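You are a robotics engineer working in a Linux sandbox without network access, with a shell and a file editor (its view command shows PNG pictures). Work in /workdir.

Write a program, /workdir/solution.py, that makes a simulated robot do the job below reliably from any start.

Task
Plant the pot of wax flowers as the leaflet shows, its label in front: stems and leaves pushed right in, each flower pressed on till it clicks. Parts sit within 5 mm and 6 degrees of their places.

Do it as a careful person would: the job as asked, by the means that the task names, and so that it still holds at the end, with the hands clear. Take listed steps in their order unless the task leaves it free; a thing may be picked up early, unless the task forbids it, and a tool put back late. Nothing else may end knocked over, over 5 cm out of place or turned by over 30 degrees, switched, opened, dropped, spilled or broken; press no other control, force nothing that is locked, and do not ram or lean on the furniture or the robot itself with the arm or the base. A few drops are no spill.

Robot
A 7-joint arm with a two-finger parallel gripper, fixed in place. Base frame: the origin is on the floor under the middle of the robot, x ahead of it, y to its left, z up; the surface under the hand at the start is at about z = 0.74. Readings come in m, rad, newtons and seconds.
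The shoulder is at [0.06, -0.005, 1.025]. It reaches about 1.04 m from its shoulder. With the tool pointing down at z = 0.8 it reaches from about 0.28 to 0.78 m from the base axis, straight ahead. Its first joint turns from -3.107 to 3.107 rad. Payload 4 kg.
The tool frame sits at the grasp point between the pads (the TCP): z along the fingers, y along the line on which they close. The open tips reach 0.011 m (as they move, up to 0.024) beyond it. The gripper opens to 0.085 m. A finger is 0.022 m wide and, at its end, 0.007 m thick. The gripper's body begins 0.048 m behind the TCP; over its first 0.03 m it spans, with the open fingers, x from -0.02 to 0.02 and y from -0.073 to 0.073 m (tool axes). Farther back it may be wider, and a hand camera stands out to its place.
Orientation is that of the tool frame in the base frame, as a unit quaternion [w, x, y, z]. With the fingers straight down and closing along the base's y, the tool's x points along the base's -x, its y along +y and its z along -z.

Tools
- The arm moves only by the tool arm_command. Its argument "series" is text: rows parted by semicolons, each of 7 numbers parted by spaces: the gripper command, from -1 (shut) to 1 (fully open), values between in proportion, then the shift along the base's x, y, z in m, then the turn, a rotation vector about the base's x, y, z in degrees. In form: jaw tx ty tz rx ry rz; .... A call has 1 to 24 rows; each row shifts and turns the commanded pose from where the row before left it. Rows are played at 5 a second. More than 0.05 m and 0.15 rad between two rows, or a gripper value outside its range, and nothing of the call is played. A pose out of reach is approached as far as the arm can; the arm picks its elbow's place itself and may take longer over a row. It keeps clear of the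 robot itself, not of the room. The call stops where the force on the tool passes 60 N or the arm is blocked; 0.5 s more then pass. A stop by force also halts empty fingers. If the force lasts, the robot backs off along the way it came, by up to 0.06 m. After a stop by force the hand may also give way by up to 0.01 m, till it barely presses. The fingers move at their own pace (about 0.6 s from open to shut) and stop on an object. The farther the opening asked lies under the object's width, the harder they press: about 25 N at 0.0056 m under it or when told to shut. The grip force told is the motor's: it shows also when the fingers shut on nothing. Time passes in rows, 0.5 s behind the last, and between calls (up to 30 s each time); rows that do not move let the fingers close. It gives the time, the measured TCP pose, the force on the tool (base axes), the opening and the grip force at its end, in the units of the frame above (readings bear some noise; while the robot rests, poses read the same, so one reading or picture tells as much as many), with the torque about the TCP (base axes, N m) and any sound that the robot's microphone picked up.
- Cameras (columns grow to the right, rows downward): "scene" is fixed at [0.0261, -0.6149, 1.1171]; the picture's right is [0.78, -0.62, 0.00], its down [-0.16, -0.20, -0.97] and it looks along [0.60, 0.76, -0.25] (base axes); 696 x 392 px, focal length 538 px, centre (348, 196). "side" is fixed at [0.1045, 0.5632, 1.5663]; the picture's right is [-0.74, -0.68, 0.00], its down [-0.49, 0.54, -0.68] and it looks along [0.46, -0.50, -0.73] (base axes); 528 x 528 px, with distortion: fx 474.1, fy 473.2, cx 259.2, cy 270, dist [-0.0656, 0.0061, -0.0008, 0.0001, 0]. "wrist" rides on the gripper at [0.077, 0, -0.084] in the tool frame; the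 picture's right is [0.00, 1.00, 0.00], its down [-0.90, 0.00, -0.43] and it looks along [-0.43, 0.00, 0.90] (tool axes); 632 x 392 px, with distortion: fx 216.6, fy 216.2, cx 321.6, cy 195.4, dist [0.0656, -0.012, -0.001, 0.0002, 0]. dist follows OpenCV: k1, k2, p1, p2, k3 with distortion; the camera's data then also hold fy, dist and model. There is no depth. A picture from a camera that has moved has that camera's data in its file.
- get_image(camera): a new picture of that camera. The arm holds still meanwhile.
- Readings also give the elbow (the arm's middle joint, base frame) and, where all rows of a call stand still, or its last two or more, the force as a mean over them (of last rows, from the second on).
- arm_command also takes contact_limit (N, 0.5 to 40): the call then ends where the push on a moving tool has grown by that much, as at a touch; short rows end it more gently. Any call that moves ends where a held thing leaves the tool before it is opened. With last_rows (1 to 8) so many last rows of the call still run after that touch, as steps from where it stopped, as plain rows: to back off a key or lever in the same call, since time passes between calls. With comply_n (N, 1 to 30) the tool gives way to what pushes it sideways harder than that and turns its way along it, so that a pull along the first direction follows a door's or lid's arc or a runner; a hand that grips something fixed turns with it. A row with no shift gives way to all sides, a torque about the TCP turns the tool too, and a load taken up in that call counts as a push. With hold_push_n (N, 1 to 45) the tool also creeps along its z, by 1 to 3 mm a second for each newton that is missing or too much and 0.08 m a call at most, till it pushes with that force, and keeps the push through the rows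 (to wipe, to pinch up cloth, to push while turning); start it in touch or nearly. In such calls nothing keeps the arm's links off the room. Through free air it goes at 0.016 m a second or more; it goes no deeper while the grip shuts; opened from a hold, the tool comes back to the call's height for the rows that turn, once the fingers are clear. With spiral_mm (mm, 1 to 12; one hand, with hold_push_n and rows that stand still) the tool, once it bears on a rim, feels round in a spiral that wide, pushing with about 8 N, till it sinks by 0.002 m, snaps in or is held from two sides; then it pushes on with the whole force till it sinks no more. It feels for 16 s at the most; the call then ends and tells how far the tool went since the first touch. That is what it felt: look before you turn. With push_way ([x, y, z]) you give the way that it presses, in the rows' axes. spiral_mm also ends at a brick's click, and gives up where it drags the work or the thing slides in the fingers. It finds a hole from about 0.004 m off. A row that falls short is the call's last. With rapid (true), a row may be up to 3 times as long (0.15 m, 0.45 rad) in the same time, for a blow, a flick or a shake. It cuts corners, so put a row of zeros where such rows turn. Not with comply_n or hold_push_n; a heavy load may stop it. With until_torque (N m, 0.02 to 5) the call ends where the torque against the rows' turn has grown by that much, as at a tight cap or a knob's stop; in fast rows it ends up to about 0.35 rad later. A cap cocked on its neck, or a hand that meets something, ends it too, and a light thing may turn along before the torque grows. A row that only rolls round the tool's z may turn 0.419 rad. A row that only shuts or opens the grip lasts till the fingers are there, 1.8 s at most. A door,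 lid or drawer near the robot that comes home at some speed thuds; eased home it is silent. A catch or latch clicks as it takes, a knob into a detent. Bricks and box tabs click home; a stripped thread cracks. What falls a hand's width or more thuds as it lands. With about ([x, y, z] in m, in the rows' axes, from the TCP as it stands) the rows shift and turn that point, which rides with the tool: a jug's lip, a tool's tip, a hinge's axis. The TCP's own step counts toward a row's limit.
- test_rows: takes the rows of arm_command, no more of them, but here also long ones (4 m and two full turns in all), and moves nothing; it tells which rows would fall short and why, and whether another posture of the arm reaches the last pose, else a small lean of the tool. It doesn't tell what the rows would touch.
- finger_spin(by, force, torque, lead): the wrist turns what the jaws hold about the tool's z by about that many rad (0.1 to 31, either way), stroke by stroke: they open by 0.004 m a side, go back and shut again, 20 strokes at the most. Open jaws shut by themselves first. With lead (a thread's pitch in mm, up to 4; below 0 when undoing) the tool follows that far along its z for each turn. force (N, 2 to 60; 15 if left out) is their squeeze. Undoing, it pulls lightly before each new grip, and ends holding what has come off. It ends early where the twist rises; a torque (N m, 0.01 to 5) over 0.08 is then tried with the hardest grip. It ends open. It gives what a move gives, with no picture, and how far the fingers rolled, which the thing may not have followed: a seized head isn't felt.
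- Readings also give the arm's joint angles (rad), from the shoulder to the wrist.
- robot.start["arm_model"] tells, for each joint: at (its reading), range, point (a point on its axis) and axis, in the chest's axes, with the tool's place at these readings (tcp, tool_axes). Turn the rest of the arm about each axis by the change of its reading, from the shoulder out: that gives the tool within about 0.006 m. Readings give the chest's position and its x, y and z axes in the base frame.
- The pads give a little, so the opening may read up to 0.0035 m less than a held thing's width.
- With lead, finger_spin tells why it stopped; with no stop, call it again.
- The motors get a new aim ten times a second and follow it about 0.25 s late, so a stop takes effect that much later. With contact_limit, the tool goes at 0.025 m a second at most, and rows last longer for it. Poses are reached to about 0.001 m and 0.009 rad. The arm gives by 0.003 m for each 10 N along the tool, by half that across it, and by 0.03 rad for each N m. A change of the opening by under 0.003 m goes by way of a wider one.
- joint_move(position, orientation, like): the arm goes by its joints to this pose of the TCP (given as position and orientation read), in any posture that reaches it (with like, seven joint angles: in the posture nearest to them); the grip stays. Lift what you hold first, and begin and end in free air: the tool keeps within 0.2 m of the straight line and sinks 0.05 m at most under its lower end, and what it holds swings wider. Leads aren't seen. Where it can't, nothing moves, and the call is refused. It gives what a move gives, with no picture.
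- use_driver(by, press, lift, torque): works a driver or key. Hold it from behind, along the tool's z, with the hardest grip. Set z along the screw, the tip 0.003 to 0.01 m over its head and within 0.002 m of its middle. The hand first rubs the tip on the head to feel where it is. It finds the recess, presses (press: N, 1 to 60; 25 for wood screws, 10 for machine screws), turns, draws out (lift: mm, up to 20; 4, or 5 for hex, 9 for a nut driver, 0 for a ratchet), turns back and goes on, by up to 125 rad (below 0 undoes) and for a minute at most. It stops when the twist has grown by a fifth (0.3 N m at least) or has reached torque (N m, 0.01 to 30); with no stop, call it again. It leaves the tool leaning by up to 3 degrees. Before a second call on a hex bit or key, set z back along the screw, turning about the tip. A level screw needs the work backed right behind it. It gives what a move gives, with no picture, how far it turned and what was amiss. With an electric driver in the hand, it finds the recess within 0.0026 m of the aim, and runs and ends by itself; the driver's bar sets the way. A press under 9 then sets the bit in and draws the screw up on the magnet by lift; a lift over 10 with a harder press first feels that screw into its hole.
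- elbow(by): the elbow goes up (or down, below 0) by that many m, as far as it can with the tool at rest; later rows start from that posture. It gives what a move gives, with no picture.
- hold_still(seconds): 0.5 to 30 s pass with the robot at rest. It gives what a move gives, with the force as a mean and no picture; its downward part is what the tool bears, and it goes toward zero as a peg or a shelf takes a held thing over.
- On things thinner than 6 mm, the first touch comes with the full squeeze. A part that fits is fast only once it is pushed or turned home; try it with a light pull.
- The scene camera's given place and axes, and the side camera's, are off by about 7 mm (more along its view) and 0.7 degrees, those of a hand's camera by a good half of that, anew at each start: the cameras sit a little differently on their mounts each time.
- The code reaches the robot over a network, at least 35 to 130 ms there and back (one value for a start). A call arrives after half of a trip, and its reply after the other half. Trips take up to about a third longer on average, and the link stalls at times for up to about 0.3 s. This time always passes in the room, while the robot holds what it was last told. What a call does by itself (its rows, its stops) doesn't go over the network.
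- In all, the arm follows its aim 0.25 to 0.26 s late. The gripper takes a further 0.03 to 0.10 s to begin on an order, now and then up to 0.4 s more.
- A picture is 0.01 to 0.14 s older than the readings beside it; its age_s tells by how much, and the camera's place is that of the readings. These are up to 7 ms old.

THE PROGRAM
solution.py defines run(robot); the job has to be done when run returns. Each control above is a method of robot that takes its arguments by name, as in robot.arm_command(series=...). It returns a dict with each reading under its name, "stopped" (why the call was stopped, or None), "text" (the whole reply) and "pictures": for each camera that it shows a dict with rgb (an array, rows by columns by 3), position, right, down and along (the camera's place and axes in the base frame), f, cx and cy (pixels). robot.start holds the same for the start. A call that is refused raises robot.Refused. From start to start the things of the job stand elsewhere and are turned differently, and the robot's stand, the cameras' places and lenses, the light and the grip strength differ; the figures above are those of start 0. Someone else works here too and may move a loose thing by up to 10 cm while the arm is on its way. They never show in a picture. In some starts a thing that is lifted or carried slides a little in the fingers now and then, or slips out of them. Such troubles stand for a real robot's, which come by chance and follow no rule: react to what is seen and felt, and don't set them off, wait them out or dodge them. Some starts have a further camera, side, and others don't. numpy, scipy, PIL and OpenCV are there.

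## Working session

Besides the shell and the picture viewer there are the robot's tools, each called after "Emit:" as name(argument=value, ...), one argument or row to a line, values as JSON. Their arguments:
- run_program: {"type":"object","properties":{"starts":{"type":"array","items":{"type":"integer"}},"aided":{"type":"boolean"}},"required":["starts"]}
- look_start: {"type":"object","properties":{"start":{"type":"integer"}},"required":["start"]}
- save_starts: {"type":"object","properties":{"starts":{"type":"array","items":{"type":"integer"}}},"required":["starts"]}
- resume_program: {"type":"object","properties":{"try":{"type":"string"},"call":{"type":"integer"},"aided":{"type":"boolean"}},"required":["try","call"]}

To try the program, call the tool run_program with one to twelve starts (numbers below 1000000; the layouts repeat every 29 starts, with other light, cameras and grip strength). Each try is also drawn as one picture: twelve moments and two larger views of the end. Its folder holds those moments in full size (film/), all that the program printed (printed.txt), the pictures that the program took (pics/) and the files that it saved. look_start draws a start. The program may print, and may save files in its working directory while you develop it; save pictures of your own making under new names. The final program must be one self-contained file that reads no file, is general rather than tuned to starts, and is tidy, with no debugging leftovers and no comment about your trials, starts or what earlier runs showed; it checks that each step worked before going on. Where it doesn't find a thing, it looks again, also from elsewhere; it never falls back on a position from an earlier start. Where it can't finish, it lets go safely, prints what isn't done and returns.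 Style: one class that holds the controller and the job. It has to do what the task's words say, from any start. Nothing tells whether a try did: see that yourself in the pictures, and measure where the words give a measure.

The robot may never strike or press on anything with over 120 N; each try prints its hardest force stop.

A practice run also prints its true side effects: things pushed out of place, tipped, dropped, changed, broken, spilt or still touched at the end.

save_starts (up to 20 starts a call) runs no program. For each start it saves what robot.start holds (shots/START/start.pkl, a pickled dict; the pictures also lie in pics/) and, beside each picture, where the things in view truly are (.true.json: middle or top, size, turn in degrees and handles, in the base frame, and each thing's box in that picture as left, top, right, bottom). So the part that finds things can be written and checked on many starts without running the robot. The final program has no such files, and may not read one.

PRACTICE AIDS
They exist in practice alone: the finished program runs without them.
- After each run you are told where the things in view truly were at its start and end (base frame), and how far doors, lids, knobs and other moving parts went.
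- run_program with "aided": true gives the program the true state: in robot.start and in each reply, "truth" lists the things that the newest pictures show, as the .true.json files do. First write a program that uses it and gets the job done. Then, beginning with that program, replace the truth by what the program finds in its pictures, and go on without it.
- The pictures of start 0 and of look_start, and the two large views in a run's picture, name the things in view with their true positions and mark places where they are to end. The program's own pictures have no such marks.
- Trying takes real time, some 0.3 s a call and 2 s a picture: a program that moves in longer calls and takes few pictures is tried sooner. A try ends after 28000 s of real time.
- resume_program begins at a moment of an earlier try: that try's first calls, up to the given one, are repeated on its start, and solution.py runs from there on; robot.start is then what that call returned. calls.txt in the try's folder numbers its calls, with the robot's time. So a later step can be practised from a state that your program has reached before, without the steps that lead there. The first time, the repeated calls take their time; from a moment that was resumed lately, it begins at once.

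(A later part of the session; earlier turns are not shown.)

```bash
cd /workdir && ls -la . src dev && wc -l src/* dev/*.py && cat src/a_head.py
```

```text
.:
total 92
drwxr-xr-x  8 agent agent  4096 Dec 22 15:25 .
drwxr-xr-x 22 root  root   4096 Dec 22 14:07 ..
drwxr-xr-x  2 agent agent  4096 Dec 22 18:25 dev
-rw-r--r--  1 agent agent   771 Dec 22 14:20 mont.py
drwxr-xr-x  2 agent agent  4096 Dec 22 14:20 pics
drwxr-xr-x 61 agent agent  4096 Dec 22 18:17 runs
drwxr-xr-x 42 agent agent  4096 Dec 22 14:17 shots
-rw-r--r--  1 agent agent 49472 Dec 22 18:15 solution.py
drwxr-xr-x  2 agent agent  4096 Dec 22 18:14 src
drwxr-xr-x  3 agent agent  4096 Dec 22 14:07 start0
-rw-r--r--  1 agent agent   773 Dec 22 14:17 tr.py

dev:
total 188
drwxr-xr-x 2 agent agent  4096 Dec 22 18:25 .
drwxr-xr-x 8 agent agent  4096 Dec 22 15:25 ..
-rw-r--r-- 1 agent agent 11491 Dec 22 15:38 aid1.py
-rw-r--r-- 1 agent agent  8135 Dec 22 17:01 aid2.py
-rw-r--r-- 1 agent agent  9714 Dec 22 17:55 aid3.py
-rw-r--r-- 1 agent agent  9763 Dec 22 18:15 aid4.py
-rw-r--r-- 1 agent agent   853 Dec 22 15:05 am0.py
-rw-r--r-- 1 agent agent  3853 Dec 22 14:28 ba0.py
-rw-r--r-- 1 agent agent  4238 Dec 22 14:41 base.py
-rw-r--r-- 1 agent agent  3382 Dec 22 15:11 cl0.py
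-rw-r--r-- 1 agent agent  2347 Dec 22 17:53 col0.py
-rw-r--r-- 1 agent agent   967 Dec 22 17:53 data.py
-rw-r--r-- 1 agent agent  1115 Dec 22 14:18 e1.py
-rw-r--r-- 1 agent agent  2179 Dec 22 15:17 e10.py
-rw-r--r-- 1 agent agent  1885 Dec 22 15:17 e11.py
-rw-r--r-- 1 agent agent 14031 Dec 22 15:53 e12.py
-rw-r--r-- 1 agent agent  1048 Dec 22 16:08 e13.py
-rw-r--r-- 1 agent agent  1820 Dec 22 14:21 e2.py
-rw-r--r-- 1 agent agent  1375 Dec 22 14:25 e3.py
-rw-r--r-- 1 agent agent   493 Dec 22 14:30 e4.py
-rw-r--r-- 1 agent agent  1422 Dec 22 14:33 e5.py
-rw-r--r-- 1 agent agent  1348 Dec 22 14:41 e6.py
-rw-r--r-- 1 agent agent  2407 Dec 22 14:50 e7.py
-rw-r--r-- 1 agent agent  1415 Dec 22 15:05 e8.py
-rw-r--r-- 1 agent agent  2846 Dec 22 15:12 e9.py
-rw-r--r-- 1 agent agent  1231 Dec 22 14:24 kin.py
-rw-r--r-- 1 agent agent  2215 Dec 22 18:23 off.py
-rw-r--r-- 1 agent agent   437 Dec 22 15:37 show.py
-rw-r--r-- 1 agent agent   577 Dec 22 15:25 t1.py
-rw-r--r-- 1 agent agent  1213 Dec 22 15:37 t2.py
-rw-r--r-- 1 agent agent  1445 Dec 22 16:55 t3.py
-rw-r--r-- 1 agent agent  1028 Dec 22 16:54 t4.py
-rw-r--r-- 1 agent agent  1540 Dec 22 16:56 t5.py
-rw-r--r-- 1 agent agent  1043 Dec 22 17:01 t6.py
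-rw-r--r-- 1 agent agent   407 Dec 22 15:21 t_ik.py
-rw-r--r-- 1 agent agent  2016 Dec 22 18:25 tp.py

src:
total 84
drwxr-xr-x 2 agent agent  4096 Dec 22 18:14 .
drwxr-xr-x 8 agent agent  4096 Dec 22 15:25 ..
-rw-r--r-- 1 agent agent  7102 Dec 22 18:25 a_head.py
-rw-r--r-- 1 agent agent  6746 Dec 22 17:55 b_arm.py
-rw-r--r-- 1 agent agent 14709 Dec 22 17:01 c_plan.py
-rw-r--r-- 1 agent agent 27247 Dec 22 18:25 d_see.py
-rw-r--r-- 1 agent agent 13203 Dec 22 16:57 e_job.py
   176 src/a_head.py
   141 src/b_arm.py
   259 src/c_plan.py
   435 src/d_see.py
   281 src/e_job.py
   155 dev/aid1.py
   112 dev/aid2.py
   132 dev/aid3.py
   132 dev/aid4.py
     1 dev/am0.py
    58 dev/ba0.py
    86 dev/base.py
    54 dev/cl0.py
    33 dev/col0.py
    15 dev/data.py
    18 dev/e1.py
    26 dev/e10.py
    32 dev/e11.py
   191 dev/e12.py
    16 dev/e13.py
    36 dev/e2.py
    27 dev/e3.py
    12 dev/e4.py
    20 dev/e5.py
    21 dev/e6.py
    29 dev/e7.py
    16 dev/e8.py
    34 dev/e9.py
    25 dev/kin.py
    40 dev/off.py
     7 dev/show.py
     6 dev/t1.py
    15 dev/t2.py
    24 dev/t3.py
    11 dev/t4.py
    26 dev/t5.py
    11 dev/t6.py
     7 dev/t_ik.py
    27 dev/tp.py
  2747 total
"""Plants the pot of wax flowers as its leaflet shows, guided by the wrist camera.

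Lengths are in metres and angles in radians. A part is described by its foot
(the end that goes into a socket or onto a stem) and its axis (foot to top).
A hold is the same pair, given in the tool frame.
"""
from itertools import product
from types import SimpleNamespace

import cv2
import numpy as np
from scipy.ndimage import map_coordinates
from scipy.optimize import least_squares
from scipy.spatial import cKDTree
from scipy.spatial.transform import Rotation

DEG = np.pi / 180
UP = np.array([0.0, 0.0, 1.0])
ACROSS = np.array([0.0, 1.0, 0.0])
SHIFTS, TURNS = np.eye(12)[:3], np.eye(12)[3:6]
MOUNT_ERRORS = np.eye(12)[6:] * np.repeat([[0.004], [0.007]], 3, axis=0)

# The leaflet's steps; left and right are as seen when facing the label.
STEPS = [
    ("long stem", "centre"),
    ("medium stem", "back left"), ("medium stem", "back right"),
    ("short stem", "front left"), ("short stem", "front right"),
    ("blue head", "front right"), ("pink head", "front left"),
    ("white head", "back right"), ("orange head", "back left"),
    ("red head", "centre"),
    ("leaf", "left"), ("leaf", "right"),
]

# Bearing from the pot's right, distance from its middle, outward tilt.
SOCKETS = {
    "centre": (0.0, 0.0, 0.0),
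    "right": (0.0, 0.042, 25 * DEG),
    "back right": (45 * DEG, 0.028, 14 * DEG),
    "back left": (135 * DEG, 0.028, 14 * DEG),
    "left": (180 * DEG, 0.042, 25 * DEG),
    "front left": (225 * DEG, 0.028, 14 * DEG),
    "front right": (315 * DEG, 0.028, 14 * DEG),
}
POT_HEIGHT, RIM_OUTER, RIM_INNER, RING = 0.0733, 0.060, 0.0537, 0.0064
SOIL_DEPTH, SOCKET_DEPTH, PEG, HOLDER_FLOOR = 0.0053, 0.0305, 0.006, 0.006
LEAFLET, HOLDER, BOX_HEIGHT = (0.42, 0.193, 0.265), (0.2, 0.105, 0.032), 0.09    # width, depth, height
ROD, COLLAR, PETALS, BASE, BASE_HEIGHT = 0.003, 0.0065, 0.0225, 0.012, 0.009
# The petals of each head: distances from its foot, with their radius there.
PETAL_SHAPE = {"red head": ((0.009, 0.013), (0.02, 0.02), (0.03, 0.02), (0.038, 0.012)),
               "pink head": ((0.009, 0.014), (0.018, 0.022), (0.024, 0.017), (0.029, 0.006)),
               "orange head": ((0.009, 0.014), (0.018, 0.02), (0.024, 0.015), (0.029, 0.005)),
               "blue head": ((0.009, 0.014), (0.018, 0.021), (0.021, 0.019), (0.023, 0.005)),
               "white head": ((0.009, 0.014), (0.014, 0.021), (0.017, 0.019), (0.02, 0.005))}

# Length of each part, and how far from its foot it is gripped.
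LENGTH = {"long stem": 0.156, "medium stem": 0.121, "short stem": 0.086, "leaf": 0.118,
          "red head": 0.039, "pink head": 0.030, "orange head": 0.030,
          "blue head": 0.024, "white head": 0.020}
GRIP_AT = {"long stem": 0.143, "medium stem": 0.108, "short stem": 0.073, "leaf": 0.058,
           "red head": 0.024, "pink head": 0.019, "orange head": 0.019,
           "blue head": 0.018, "white head": 0.017}

# By family: width where it is gripped, and the jaws' opening to take it and to let it go.
WIDTH = {"stem": 0.013, "head": 0.045, "leaf": 0.006}
TAKING = {"stem": 0.026, "head": 0.062, "leaf": 0.018}
LEAVING = {"stem": 0.022, "head": 0.054, "leaf": 0.014}
RESTING = {"stem": 0.005, "head": PETALS, "leaf": 0.005}    # height of its middle when it lies
LEAF_SHORT = 0.015                                          # a leaf is first set in only this far from home
BLADE_AT, BLADE_SIZE = 0.093, np.array([0.016, 0.005, 0.025])
# Where to try next when a part does not go in.
NUDGES = 0.002 * np.array([[0, 0, 0], [0, 0, 0], [1, 0, 0], [-1, 0, 0], [0, 1, 0], [0, -1, 0]])

# Hue and strength of each colour, in the plane of log(red / green) and log(blue / green).
TINTS = {"red head": (9 * DEG, 1.4), "pink head": (27 * DEG, 0.55), "orange head": (-45 * DEG, 0.67),
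         "blue head": (138 * DEG, 0.58), "clay": (-33 * DEG, 0.6), "wood": (-59 * DEG, 0.3)}

CAMERA_AT = np.array([0.077, 0.0, -0.084])
CAMERA_PITCH = 25.5 * DEG
CELL, CELLS = 0.003, 440                                    # the grid on which the table is mapped


def unit(vector):
    return np.asarray(vector, float) / np.linalg.norm(vector)


def level(bearing):
    """The horizontal direction with this bearing."""
    return np.array([np.cos(bearing), np.sin(bearing), 0.0])


def turn(rotation_vector):
    return cv2.Rodrigues(np.asarray(rotation_vector, float))[0]


def wrap(angle):
    return (angle + np.pi) % (2 * np.pi) - np.pi


def frame(z, y):
    """Axes (as columns) with this z, and y as near as can be to the one given."""
    z = unit(z)
    y = unit(y - z * (y @ z))
    return np.column_stack([np.cross(y, z), y, z])


def circle(centre, axis, radius, count):
    axes = frame(axis, np.array([0.31, 0.95, 0.02]))
    angles = np.arange(count) * 2 * np.pi / count
    return centre + radius * np.c_[np.cos(angles), np.sin(angles)] @ axes[:, :2].T


def ramp(values, low, high):
    """0 at low, 1 at high, and even in between."""
    return np.clip((values - low) / (high - low), 0, 1)


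def blur(picture, sigma):
    return cv2.GaussianBlur(picture, (0, 0), sigma)


def disc(radius):
    """A round kernel on the grid."""
    reach = int(radius / CELL)
    return (np.hypot(*np.mgrid[-reach:reach + 1, -reach:reach + 1]) * CELL <= radius).astype(np.uint8)


def ring_mean(plan, inner, outer):
    """For each cell of a plan, the mean over a ring around it."""
    kernel = disc(outer).astype(np.float32)
    cv2.circle(kernel, (len(kernel) // 2,) * 2, int(inner / CELL), 0, -1)
    return cv2.filter2D(plan, -1, kernel / kernel.sum())


def sample(picture, pixels):
    """A picture's values at these pixels; 0 outside it."""
    return map_coordinates(picture, [pixels[..., 1], pixels[..., 0]], order=1, output=np.float32)


def family(kind):
    return kind.split()[-1]


def stem_step(name):
    """The step that plants the stem in this socket."""
    return next(step for step in STEPS if step[1] == name)


class Setback(Exception):
    """A step did not go as planned."""


class Florist:
    """The controller and the job."""

    def __init__(self, robot):
        self.robot = robot
        self.state = robot.start
        model = robot.start["arm_model"]
        joints = np.vstack([np.array(model["point"])[[1, 3, 5]], model["tcp"]])
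        self.links = np.linalg.norm(np.diff(joints, axis=0), axis=1)
        self.shoulder = np.r_[model["point"][0][:2], joints[0, 2]] + robot.start["chest position"]
        self.limits = np.array(model["range"]).T
        self.opening = robot.start["width"]
        self.mount = np.zeros(6)        # wrist camera's error: shift and turn
        self.white = np.full(3, 150.0)  # colour of the table
        self.corner = None              # of the grid
        self.table = 0.74
        self.pot = None                 # middle of the rim
        self.pot_yaw = 0.0              # bearing of the pot's right-hand side
        self.furniture = np.empty((0, 4))
        self.bare = np.empty((0, 3))    # points of open table
        self.loose = []
        self.planted = []
        self.held = None
        self.clicks = 0
```

```bash
cd /workdir && cat src/b_arm.py src/c_plan.py
```

```text
    # ------------------------------------------------------------------ the arm

    @property
    def tcp(self):
        return np.array(self.state["position"], float)

    @property
    def axes(self):
        return Rotation.from_quat(np.roll(self.state["orientation"], -1)).as_matrix()

    @property
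    def joints(self):
        return np.array(self.state["joint angles"], float)

    def outward(self, point):
        """Bearing of a point from the arm's first joint."""
        return np.arctan2(point[1] - self.shoulder[1], point[0] - self.shoulder[0])

    def forward(self, joints):
        """Tool pose at these joint angles."""
        axes, place = np.eye(3), self.shoulder
        for roll, pitch, link in zip(joints[:6:2] * [1, -1, -1], joints[1::2], self.links):
            axes = axes @ turn(UP * roll) @ turn(ACROSS * pitch)
            place = place + axes[:, 2] * link
        return place, axes @ turn(UP * (np.pi - joints[6]))

    def inverse(self, place, axes, wrist):
        """Joint angles with the elbow up and the wrist bent to that side (+1, -1), or None."""
        upper, fore, hand = self.links
        reach = place - axes[:, 2] * hand - self.shoulder
        bend = (reach @ reach - upper ** 2 - fore ** 2) / (2 * upper * fore)
        if abs(bend) > 0.97:
            return None
        base, elbow = np.arctan2(reach[1], reach[0]), np.arccos(bend)
        shoulder = (np.arctan2(np.hypot(*reach[:2]), reach[2])
                    - np.arctan2(fore * np.sin(elbow), upper + fore * bend))
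        rest = (turn(UP * base) @ turn(ACROSS * (shoulder + elbow))).T @ axes * [-1, -1, 1]
        joints = np.array([base, shoulder, 0.0, elbow,
                           -np.arctan2(wrist * rest[1, 2], wrist * rest[0, 2]),
                           wrist * np.arccos(np.clip(rest[2, 2], -1, 1)),
                           -np.arctan2(wrist * rest[2, 1], -wrist * rest[2, 0])])
        return joints if self.play(joints) > 0.05 else None

    def play(self, joints):
        """How far the nearest joint is from its limit."""
        return min((joints - self.limits[0]).min(), (self.limits[1] - joints).min())

    def take(self, reply):
        """Keeps a reply's readings and counts the clicks heard."""
        self.state = reply
        self.clicks += any(line.startswith("heard") and ("snap" in line or "click" in line)
                           for line in reply["text"].splitlines())

    def command(self, rows, **options):
        """Plays rows of (shift, turn) at the present opening."""
        jaw = np.clip(self.opening / 0.0425 - 1, -1, 1)
        series = ";".join(" ".join(f"{v:.5f}" for v in (jaw, *row[:3], *row[3:] / DEG))
                          for row in np.asarray(rows, float))
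        self.take(self.robot.arm_command(series=series, **options))

    def grip(self, opening):
        self.opening = opening
        self.command(np.zeros((1, 6)))

    def slide(self, place, axes=None, step=0.02, **options):
        """Moves the tool in a straight line; tells whether it went all the way."""
        twist = np.zeros(3) if axes is None else Rotation.from_matrix(axes @ self.axes.T).as_rotvec()
        shift = place - self.tcp
        count = int(max(np.linalg.norm(shift) / step, np.linalg.norm(twist) / 0.1)) + 1
        for done in range(0, count, 24):
            self.command([np.r_[shift, twist] / count] * min(24, count - done), **options)
            if self.state["stopped"]:
                return False
        return True

    def settle(self, place, axes, within=0.002):
        """Slides to a pose in free air and corrects what error is left at the working end."""
        end = np.zeros(3) if self.held is None else self.held.foot
        for _ in range(3):
            self.slide(place, axes)
            error = np.linalg.norm(self.tcp - place + (self.axes - axes) @ end)
            if error < within:
                return
        if error > 0.004:
            raise Setback("the arm did not get to its place")

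    def swing(self, goal):
        """Moves by the joints, in legs short enough to stay near the checked path."""
        start = self.joints
        legs = list(np.linspace(start, goal, int(np.abs(goal - start)[:6].max() / 0.8) + 2)[1:])
        while legs:
            place, axes = self.forward(legs[0])
            try:
                self.take(self.robot.joint_move(
                    position=place.tolist(), like=legs[0].tolist(),
                    orientation=np.roll(Rotation.from_matrix(axes).as_quat(), 1).tolist()))
            except self.robot.Refused:
                if np.abs(legs[0] - self.joints).max() < 0.05:
                    raise Setback("a move was refused")
                legs.insert(0, (self.joints + legs[0]) / 2)
                continue
            if np.linalg.norm(self.tcp - place) > 0.02:
                raise Setback("the arm was stopped on its way")
            legs.pop(0)

    def lifted(self, joints, height):
        """The posture with the tool that much higher, drawn in where it would be out of reach."""
        place, axes = self.forward(joints)
        for pull in (0.0, 0.03, 0.06, 0.1, 0.15, -0.05, -0.1) if height > 0 else ():
            higher = self.inverse(place + UP * height - level(self.outward(place)) * pull,
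                                  axes, np.sign(joints[5]))
            if higher is not None and np.abs(higher - joints).max() < 1.5:
                return higher
        return joints

    def travel(self, goal):
        """Goes to a posture, rising on the way as far as it takes to keep clear of everything."""
        things, start = self.obstacles(), self.joints

        def room(first, last):
            count = int(np.abs(last - first).max() / 0.04) + 2
            return min(self.clearance(*self.forward(joints), self.opening, things, self.held)
                       for joints in np.linspace(first, last, min(count, 40)))

        heights = (0.0, 0.06, 0.12, 0.2)
        ups, downs = ([self.lifted(end, h) for h in heights] for end in (start, goal))
        leave, arrive = [room(start, up) for up in ups], [room(down, goal) for down in downs]
        best, route = -np.inf, None
        for i, j in sorted(product(range(len(heights)), repeat=2), key=sum):
            margin = min(leave[i] - 0.7 * min(leave[0], 0.03), arrive[j] - 0.7 * min(arrive[0], 0.03),
                         room(ups[i], downs[j]) - 0.04)
            if margin > best:
                best, route = margin, (ups[i], downs[j], goal)
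            if margin >= 0:
                break
        if best < -0.032:
            raise Setback("no free way was found")
        for joints in route:
            if np.abs(joints - self.joints).max() > 0.02:
                self.swing(joints)

    # ------------------------------------------------------- shapes and clearance

    @staticmethod
    def finger_reach(opening):
        """How far the fingertips stand beyond the TCP."""
        return np.sqrt(0.0594 ** 2 - (opening / 2 - 0.005) ** 2) - 0.0354

    def hand_boxes(self, opening):
        """The hand as boxes in the tool frame: their low and their high corners."""
        tip, side = self.finger_reach(opening), opening / 2
        finger = [(0.011, side, side + 0.008, tip - 0.006, tip),
                  (0.011, side, side + 0.013, tip - 0.037, tip - 0.006),
                  (0.0135, side, side + 0.022, tip - 0.046, tip - 0.037),
                  (0.02, side - 0.002, side + 0.031, tip - 0.06, tip - 0.042),
                  (0.02, side - 0.01, max(0.047, side + 0.031), -0.05, tip - 0.058),
                  (0.02, 0.0, 0.063 + 0.24 * side, -0.095, -0.05)]
        boxes = [(-x, x, *sorted((sign * inner, sign * outer)), low, high)
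                 for x, inner, outer, low, high in finger for sign in (1, -1)]
        boxes += [(-0.055, 0.038, -0.038, 0.038, -0.14, -0.08), (0.03, 0.098, -0.022, 0.022, -0.118, -0.083),
                  (0.0, 0.08, -0.045, 0.045, -0.168, -0.138), (-0.046, 0.046, -0.046, 0.046, -0.36, -0.14)]
        return np.array(boxes)[:, ::2], np.array(boxes)[:, 1::2]

    def socket(self, name):
        """Mouth and axis of a socket."""
        bearing, distance, tilt = SOCKETS[name]
        out = level(self.pot_yaw + bearing)
        return self.pot + out * distance, out * np.sin(tilt) + UP * np.cos(tilt)

    def seat(self, kind, name):
        """Foot and axis of a part once it is home."""
        mouth, axis = self.socket(name)
        foot = mouth - axis * SOCKET_DEPTH
        if family(kind) == "head":
            foot = foot + axis * (LENGTH[stem_step(name)[0]] - PEG)
        return foot, axis

    @staticmethod
    def spheres(kind, foot, axis):
        """A part as spheres: rows of x, y, z and radius."""
        length = LENGTH[kind]
        if family(kind) == "head":
            rings = [np.c_[circle(foot + axis * height, axis, radius, 12), np.full(12, 0.006)]
                     for height, radius in ((0.006, 0.006), (0.6 * length, 0.017), (length - 0.006, 0.015))]
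            return np.vstack(rings)
        along = np.arange(0.003, length, 0.006)
        if kind == "leaf":
            radii = np.maximum(ROD, 0.016 * np.sqrt(np.clip(1 - ((along - BLADE_AT) / 0.025) ** 2, 0, 1)))
        else:
            radii = np.where(abs(along - GRIP_AT[kind]) < 0.008, COLLAR, ROD)
        return np.c_[foot + np.outer(along, axis), radii]

    def obstacles(self, *ignored):
        """Everything on the table as spheres, but for the given loose parts or steps."""
        things = [self.furniture]
        things += [self.spheres(part.kind, part.foot, part.axis) for part in self.loose
                   if not any(part is other for other in ignored)]
        things += [self.spheres(step[0], *self.seat(*step)) for step in self.planted if step not in ignored]
        if self.pot is not None:
            for depth, radius in ((0.004, 0.056), (0.018, 0.056), (0.035, 0.05), (0.055, 0.046),
                                  (0.004, 0.04), (0.004, 0.025), (0.004, 0.01)):
                things.append(np.c_[circle(self.pot - UP * depth, UP, radius, 40), np.full(40, 0.004)])
        return np.vstack(things)

    def clearance(self, place, axes, opening, things, held=None, table=True):
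        """Least distance of the hand, and of what it holds, from the things and the table."""
        low, high = self.hand_boxes(opening)
        heights = place[2] + np.minimum(low * axes[2], high * axes[2]).sum(1) - self.table
        room = heights.min() if table else heights[4:].min()
        points = (things[:, :3] - place) @ axes
        near = (np.abs(points - [0.02, 0, -0.1]) < [0.2, 0.14, 0.32]).all(1)
        points, radii = points[near], things[near, 3]
        if not len(points):
            return min(room, 0.06)
        gaps = np.maximum(np.maximum(low[:, None] - points, points - high[:, None]), 0)
        room = min(room, (np.sqrt((gaps ** 2).sum(2).min(0)) - radii).min())
        if held is not None:
            load = self.spheres(held.kind, held.foot, held.axis)[::2]
            apart = np.linalg.norm(points[:, None] - load[:, :3], axis=2) - load[:, 3] - radii[:, None]
            room = min(room, apart.min(), place[2] + (load[:, :3] @ axes[2] - load[:, 3]).min() - self.table)
        return min(room, 0.06)

    @staticmethod
    def sight(eye, target, things):
        """Least distance of the things from a line of sight."""
        way = target - eye
        share = np.clip((things[:, :3] - eye) @ way / (way @ way), 0, 1 - 0.012 / np.linalg.norm(way))
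        return (np.linalg.norm(eye + np.outer(share, way) - things[:, :3], axis=1) - things[:, 3]).min()

    # ------------------------------------------------------------------ planning

    @staticmethod
    def tool_pose(hold, foot, axis, across):
        """Tool pose that gives a held part this foot and axis, the fingers closing along across."""
        axes = frame(axis, across) @ frame(hold.axis, ACROSS).T
        return foot - axes @ hold.foot, axes

    def holding(self, part, lean, across, at):
        """The hold at that distance from the foot, as deep in the fingers as the table allows.

        The part's foot leans toward the camera by lean.
        """
        axis = -np.array([np.sin(lean), 0.0, np.cos(lean)])
        hold = SimpleNamespace(kind=part.kind, foot=UP * 0.011 - axis * at, axis=axis, at=at)
        place, axes = self.tool_pose(hold, part.foot, part.axis, across)
        tips = place[2] + axes[2, 2] * self.finger_reach(WIDTH[family(part.kind)]) - 0.011 * abs(axes[2, 0])
        hold.foot += axes[2] * min(0.0, tips - self.table)
        return hold

    def approaches(self, hold, foot, axis, sides, way, stations, things, target, shade=None):
        """Rates the straight approaches to a pose, one for each closing direction in sides.

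        Stations are pairs of distance back along way and opening; from the last
        one the camera has to see the target.
        """
        things = things[np.linalg.norm(things[:, :3] - foot, axis=1) < 0.45]
        found = []
        for across in sides:
            place, axes = self.tool_pose(hold, foot, axis, across)
            if axes[2, 2] > 0.1:
                continue
            for wrist in (1, -1):
                postures = [self.inverse(place + way * back, axes, wrist) for back, _ in stations]
                if any(joints is None for joints in postures) or np.ptp(postures, axis=0).max() > 1.2:
                    continue
                room = min(self.clearance(place + way * back, axes, opening, things, table=False)
                           for back, opening in stations)
                if room < 0.001:
                    break
                view = self.sight(place + way * stations[-1][0] + axes @ CAMERA_AT, target, things)
                cost = (4 * max(0, 1 - room / 0.02) ** 2 + 3 * np.clip(1 - view / 0.012, 0, 1)
                        + max(4 * max(0, 0.3 - self.play(q)) + 4 * max(0, 0.4 - abs(q[5]))
                              + 3 * max(0, 0.6 - q[3]) for q in postures))
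                found.append(SimpleNamespace(cost=cost, room=room, joints=postures[-1], across=across,
                                             hold=hold, back=stations[-1][0], opening=stations[0][1]))
        return found

    @staticmethod
    def sides(axis, lean):
        """The closing directions to try on a part that stands or lies with this axis."""
        if abs(axis[2]) > 0.9:
            return circle(np.zeros(3), axis, 1.0, 36)
        return [unit(np.cross(UP, axis)) * (1 if lean >= 0 else -1)]

    def reaches(self, hold, foot, axis, things, opening=None):
        """Ways to come down on a loose part in this pose, or to set it down so."""
        stations = [(back, opening or TAKING[family(hold.kind)]) for back in (0.003, 0.025, 0.05, 0.075)]
        return self.approaches(hold, foot, axis, self.sides(axis, -hold.axis[0]), UP, stations, things,
                               foot + axis * hold.at)

    @staticmethod
    def skewed(part, at, skew):
        """A lying part as it is once fingers that close askew on it have turned it."""
        axis = turn(UP * skew) @ part.axis
        return SimpleNamespace(kind=part.kind, foot=part.foot + (part.axis - axis) * at, axis=axis)

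    def picks(self, part, things, lean, at, skew=0.0):
        """Ways to take a loose part at that distance from its foot."""
        part = self.skewed(part, at, skew)
        hold = self.holding(part, lean, self.sides(part.axis, lean)[0], at)
        opening = TAKING[family(part.kind)] + 0.022 * abs(skew) + 0.028 * (part.kind == "leaf" and at > 0.07)
        ways = self.reaches(hold, part.foot, part.axis, things, opening)
        for way in ways:
            way.skew = skew
        return ways

    def fittings(self, hold, name):
        """Ways to bring a held part to its seat."""
        foot, axis = self.seat(hold.kind, name)
        if family(hold.kind) == "head":
            backs, things, target = (0.0, 0.015, 0.03, 0.055), self.obstacles(stem_step(name)), foot
        else:
            backs = (LEAF_SHORT if hold.kind == "leaf" else 0.0, 0.03, 0.045, 0.075)
            things, target = self.obstacles(), self.socket(name)[0] + axis * 0.003
        return self.approaches(hold, foot, axis, circle(np.zeros(3), axis, 1.0, 36), axis,
                               [(back, LEAVING[family(hold.kind)]) for back in backs], things, target)

    def effort(self, goal, start=None):
        """Cost of going to a posture from another, or from the present one."""
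        start = self.joints if start is None else start
        return 0.25 * np.abs(goal - start).max() + 0.5 * (goal[5] * start[5] < 0)

    def easiest(self, ways):
        if not ways:
            raise Setback("there is no room for the hand")
        return min(ways, key=lambda way: way.cost + self.effort(way.joints))

    def pairs(self, picks, sequels):
        """Each pick with the cost of it and of its best sequel."""
        return [(pick.cost + self.effort(pick.joints)
                 + min(way.cost + self.effort(way.joints, pick.joints) for way in sequels), pick)
                for pick in picks if sequels]

    def plan(self, part, name):
        """The best way to pick a part such that it can be fitted in the same hold, or None."""
        if not part.steady:
            return None
        leans, rated = (0, 10, 20, 30, 40) if part.axis[2] > 0.9 else (40, 45, 50), []
        for lean in leans:
            picks = self.picks(part, self.obstacles(part), lean * DEG, GRIP_AT[part.kind])
            if picks:
                rated += [(cost + 0.03 * (lean - leans[0]), pick)
                          for cost, pick in self.pairs(picks, self.fittings(picks[0].hold, name))]
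        return min(rated, key=lambda pair: pair[0])[1] if rated else None

    def resting_places(self, part, name, near):
        """Poses on open table that bring a part closer to being fitted, the handiest first."""
        things = self.obstacles(part)
        spots = self.bare[cKDTree(things[:, :2]).query(self.bare[:, :2])[0] > 0.04 + LENGTH[part.kind] / 3]
        spots = spots[np.linalg.norm(spots[:, :2] - self.pot[:2], axis=1) > 0.17]
        awkward = np.abs(np.linalg.norm(spots[:, :2] - self.shoulder[:2], axis=1) - 0.55)
        spots = spots[np.argsort(np.linalg.norm(spots - near, axis=1) + 2 * awkward)]
        for spot, swing in product(spots[:150:6], (0, 45, -45, 90, -90)):
            axis, height = -level(self.outward(spot) + swing * DEG), RESTING[family(part.kind)]
            if family(part.kind) == "head" and part.axis[2] > -0.5:
                axis, height = UP, LENGTH[part.kind] / 2
            rest = SimpleNamespace(kind=part.kind, foot=spot + UP * height - axis * LENGTH[part.kind] / 2,
                                   axis=axis, steady=family(part.kind) != "head" or axis[2] > 0.9)
            if not rest.steady or self.plan(rest, name):
                yield rest

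    def plan_detour(self, part, name):
        """A pick for a part that cannot be fitted from where it lies, and where to set it down."""
        things, usual, picks = self.obstacles(part), GRIP_AT[part.kind], []
        rod = family(part.kind) != "head"
        places = [usual * share for share in (1, 0.7, 0.45, 0.2)] + [BLADE_AT] * (part.kind == "leaf")
        for at, skew in product(places, np.arange(-2, 3) * 20 * DEG) if rod else [(usual, 0.0)]:
            turned = self.skewed(part, at, skew)
            load = self.spheres(part.kind, turned.foot, turned.axis)
            if skew and (cKDTree(things[:, :3]).query(load[:, :3])[0] - load[:, 3]).min() < 0.008:
                continue
            for lean in range(-150, 151, 15):
                for way in self.picks(part, things, lean * DEG, at, skew):
                    way.cost += rod * 0.005 * abs(abs(lean) - 90) + 15 * abs(at - usual) + 1.5 * abs(skew)
                    picks.append(way)
        picks = sorted(picks, key=lambda way: way.cost)[:40]
        for rest in self.resting_places(part, name, part.foot) if picks else ():
            rated = [pair for pick in picks
                     for pair in self.pairs([pick], self.reaches(pick.hold, rest.foot, rest.axis, things))]
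            if rated:
                return min(rated, key=lambda pair: pair[0])[1], rest
        raise Setback(f"the {part.kind} is out of the hand's reach")

    def camera_pose(self, target, distance, heading, pitch):
        """Tool pose in which the camera looks at a target, along a heading and down by pitch."""
        along = level(heading) * np.cos(pitch) - UP * np.sin(pitch)
        axes = frame(along, level(heading + np.pi / 2)) @ turn(ACROSS * CAMERA_PITCH)
        return target - along * distance - axes @ CAMERA_AT, axes

    def viewpoint(self, target, distance, heading, pitch):
        """Goes where the camera has about this view; tells whether such a place was free."""
        things = self.obstacles()
        for farther, steeper in ((0, 0), (0.03, 0), (0, 12), (0.06, 0), (0.04, 12), (0.1, 10), (0, -12), (0.05, -20)):
            place, axes = self.camera_pose(target, distance + farther, heading, pitch + steeper * DEG)
            postures = [q for q in (self.inverse(place, axes, 1), self.inverse(place, axes, -1)) if q is not None]
            if postures and self.clearance(place, axes, self.opening, things, self.held) > 0.03:
                self.travel(min(postures, key=self.effort))
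                return True
        return False
```

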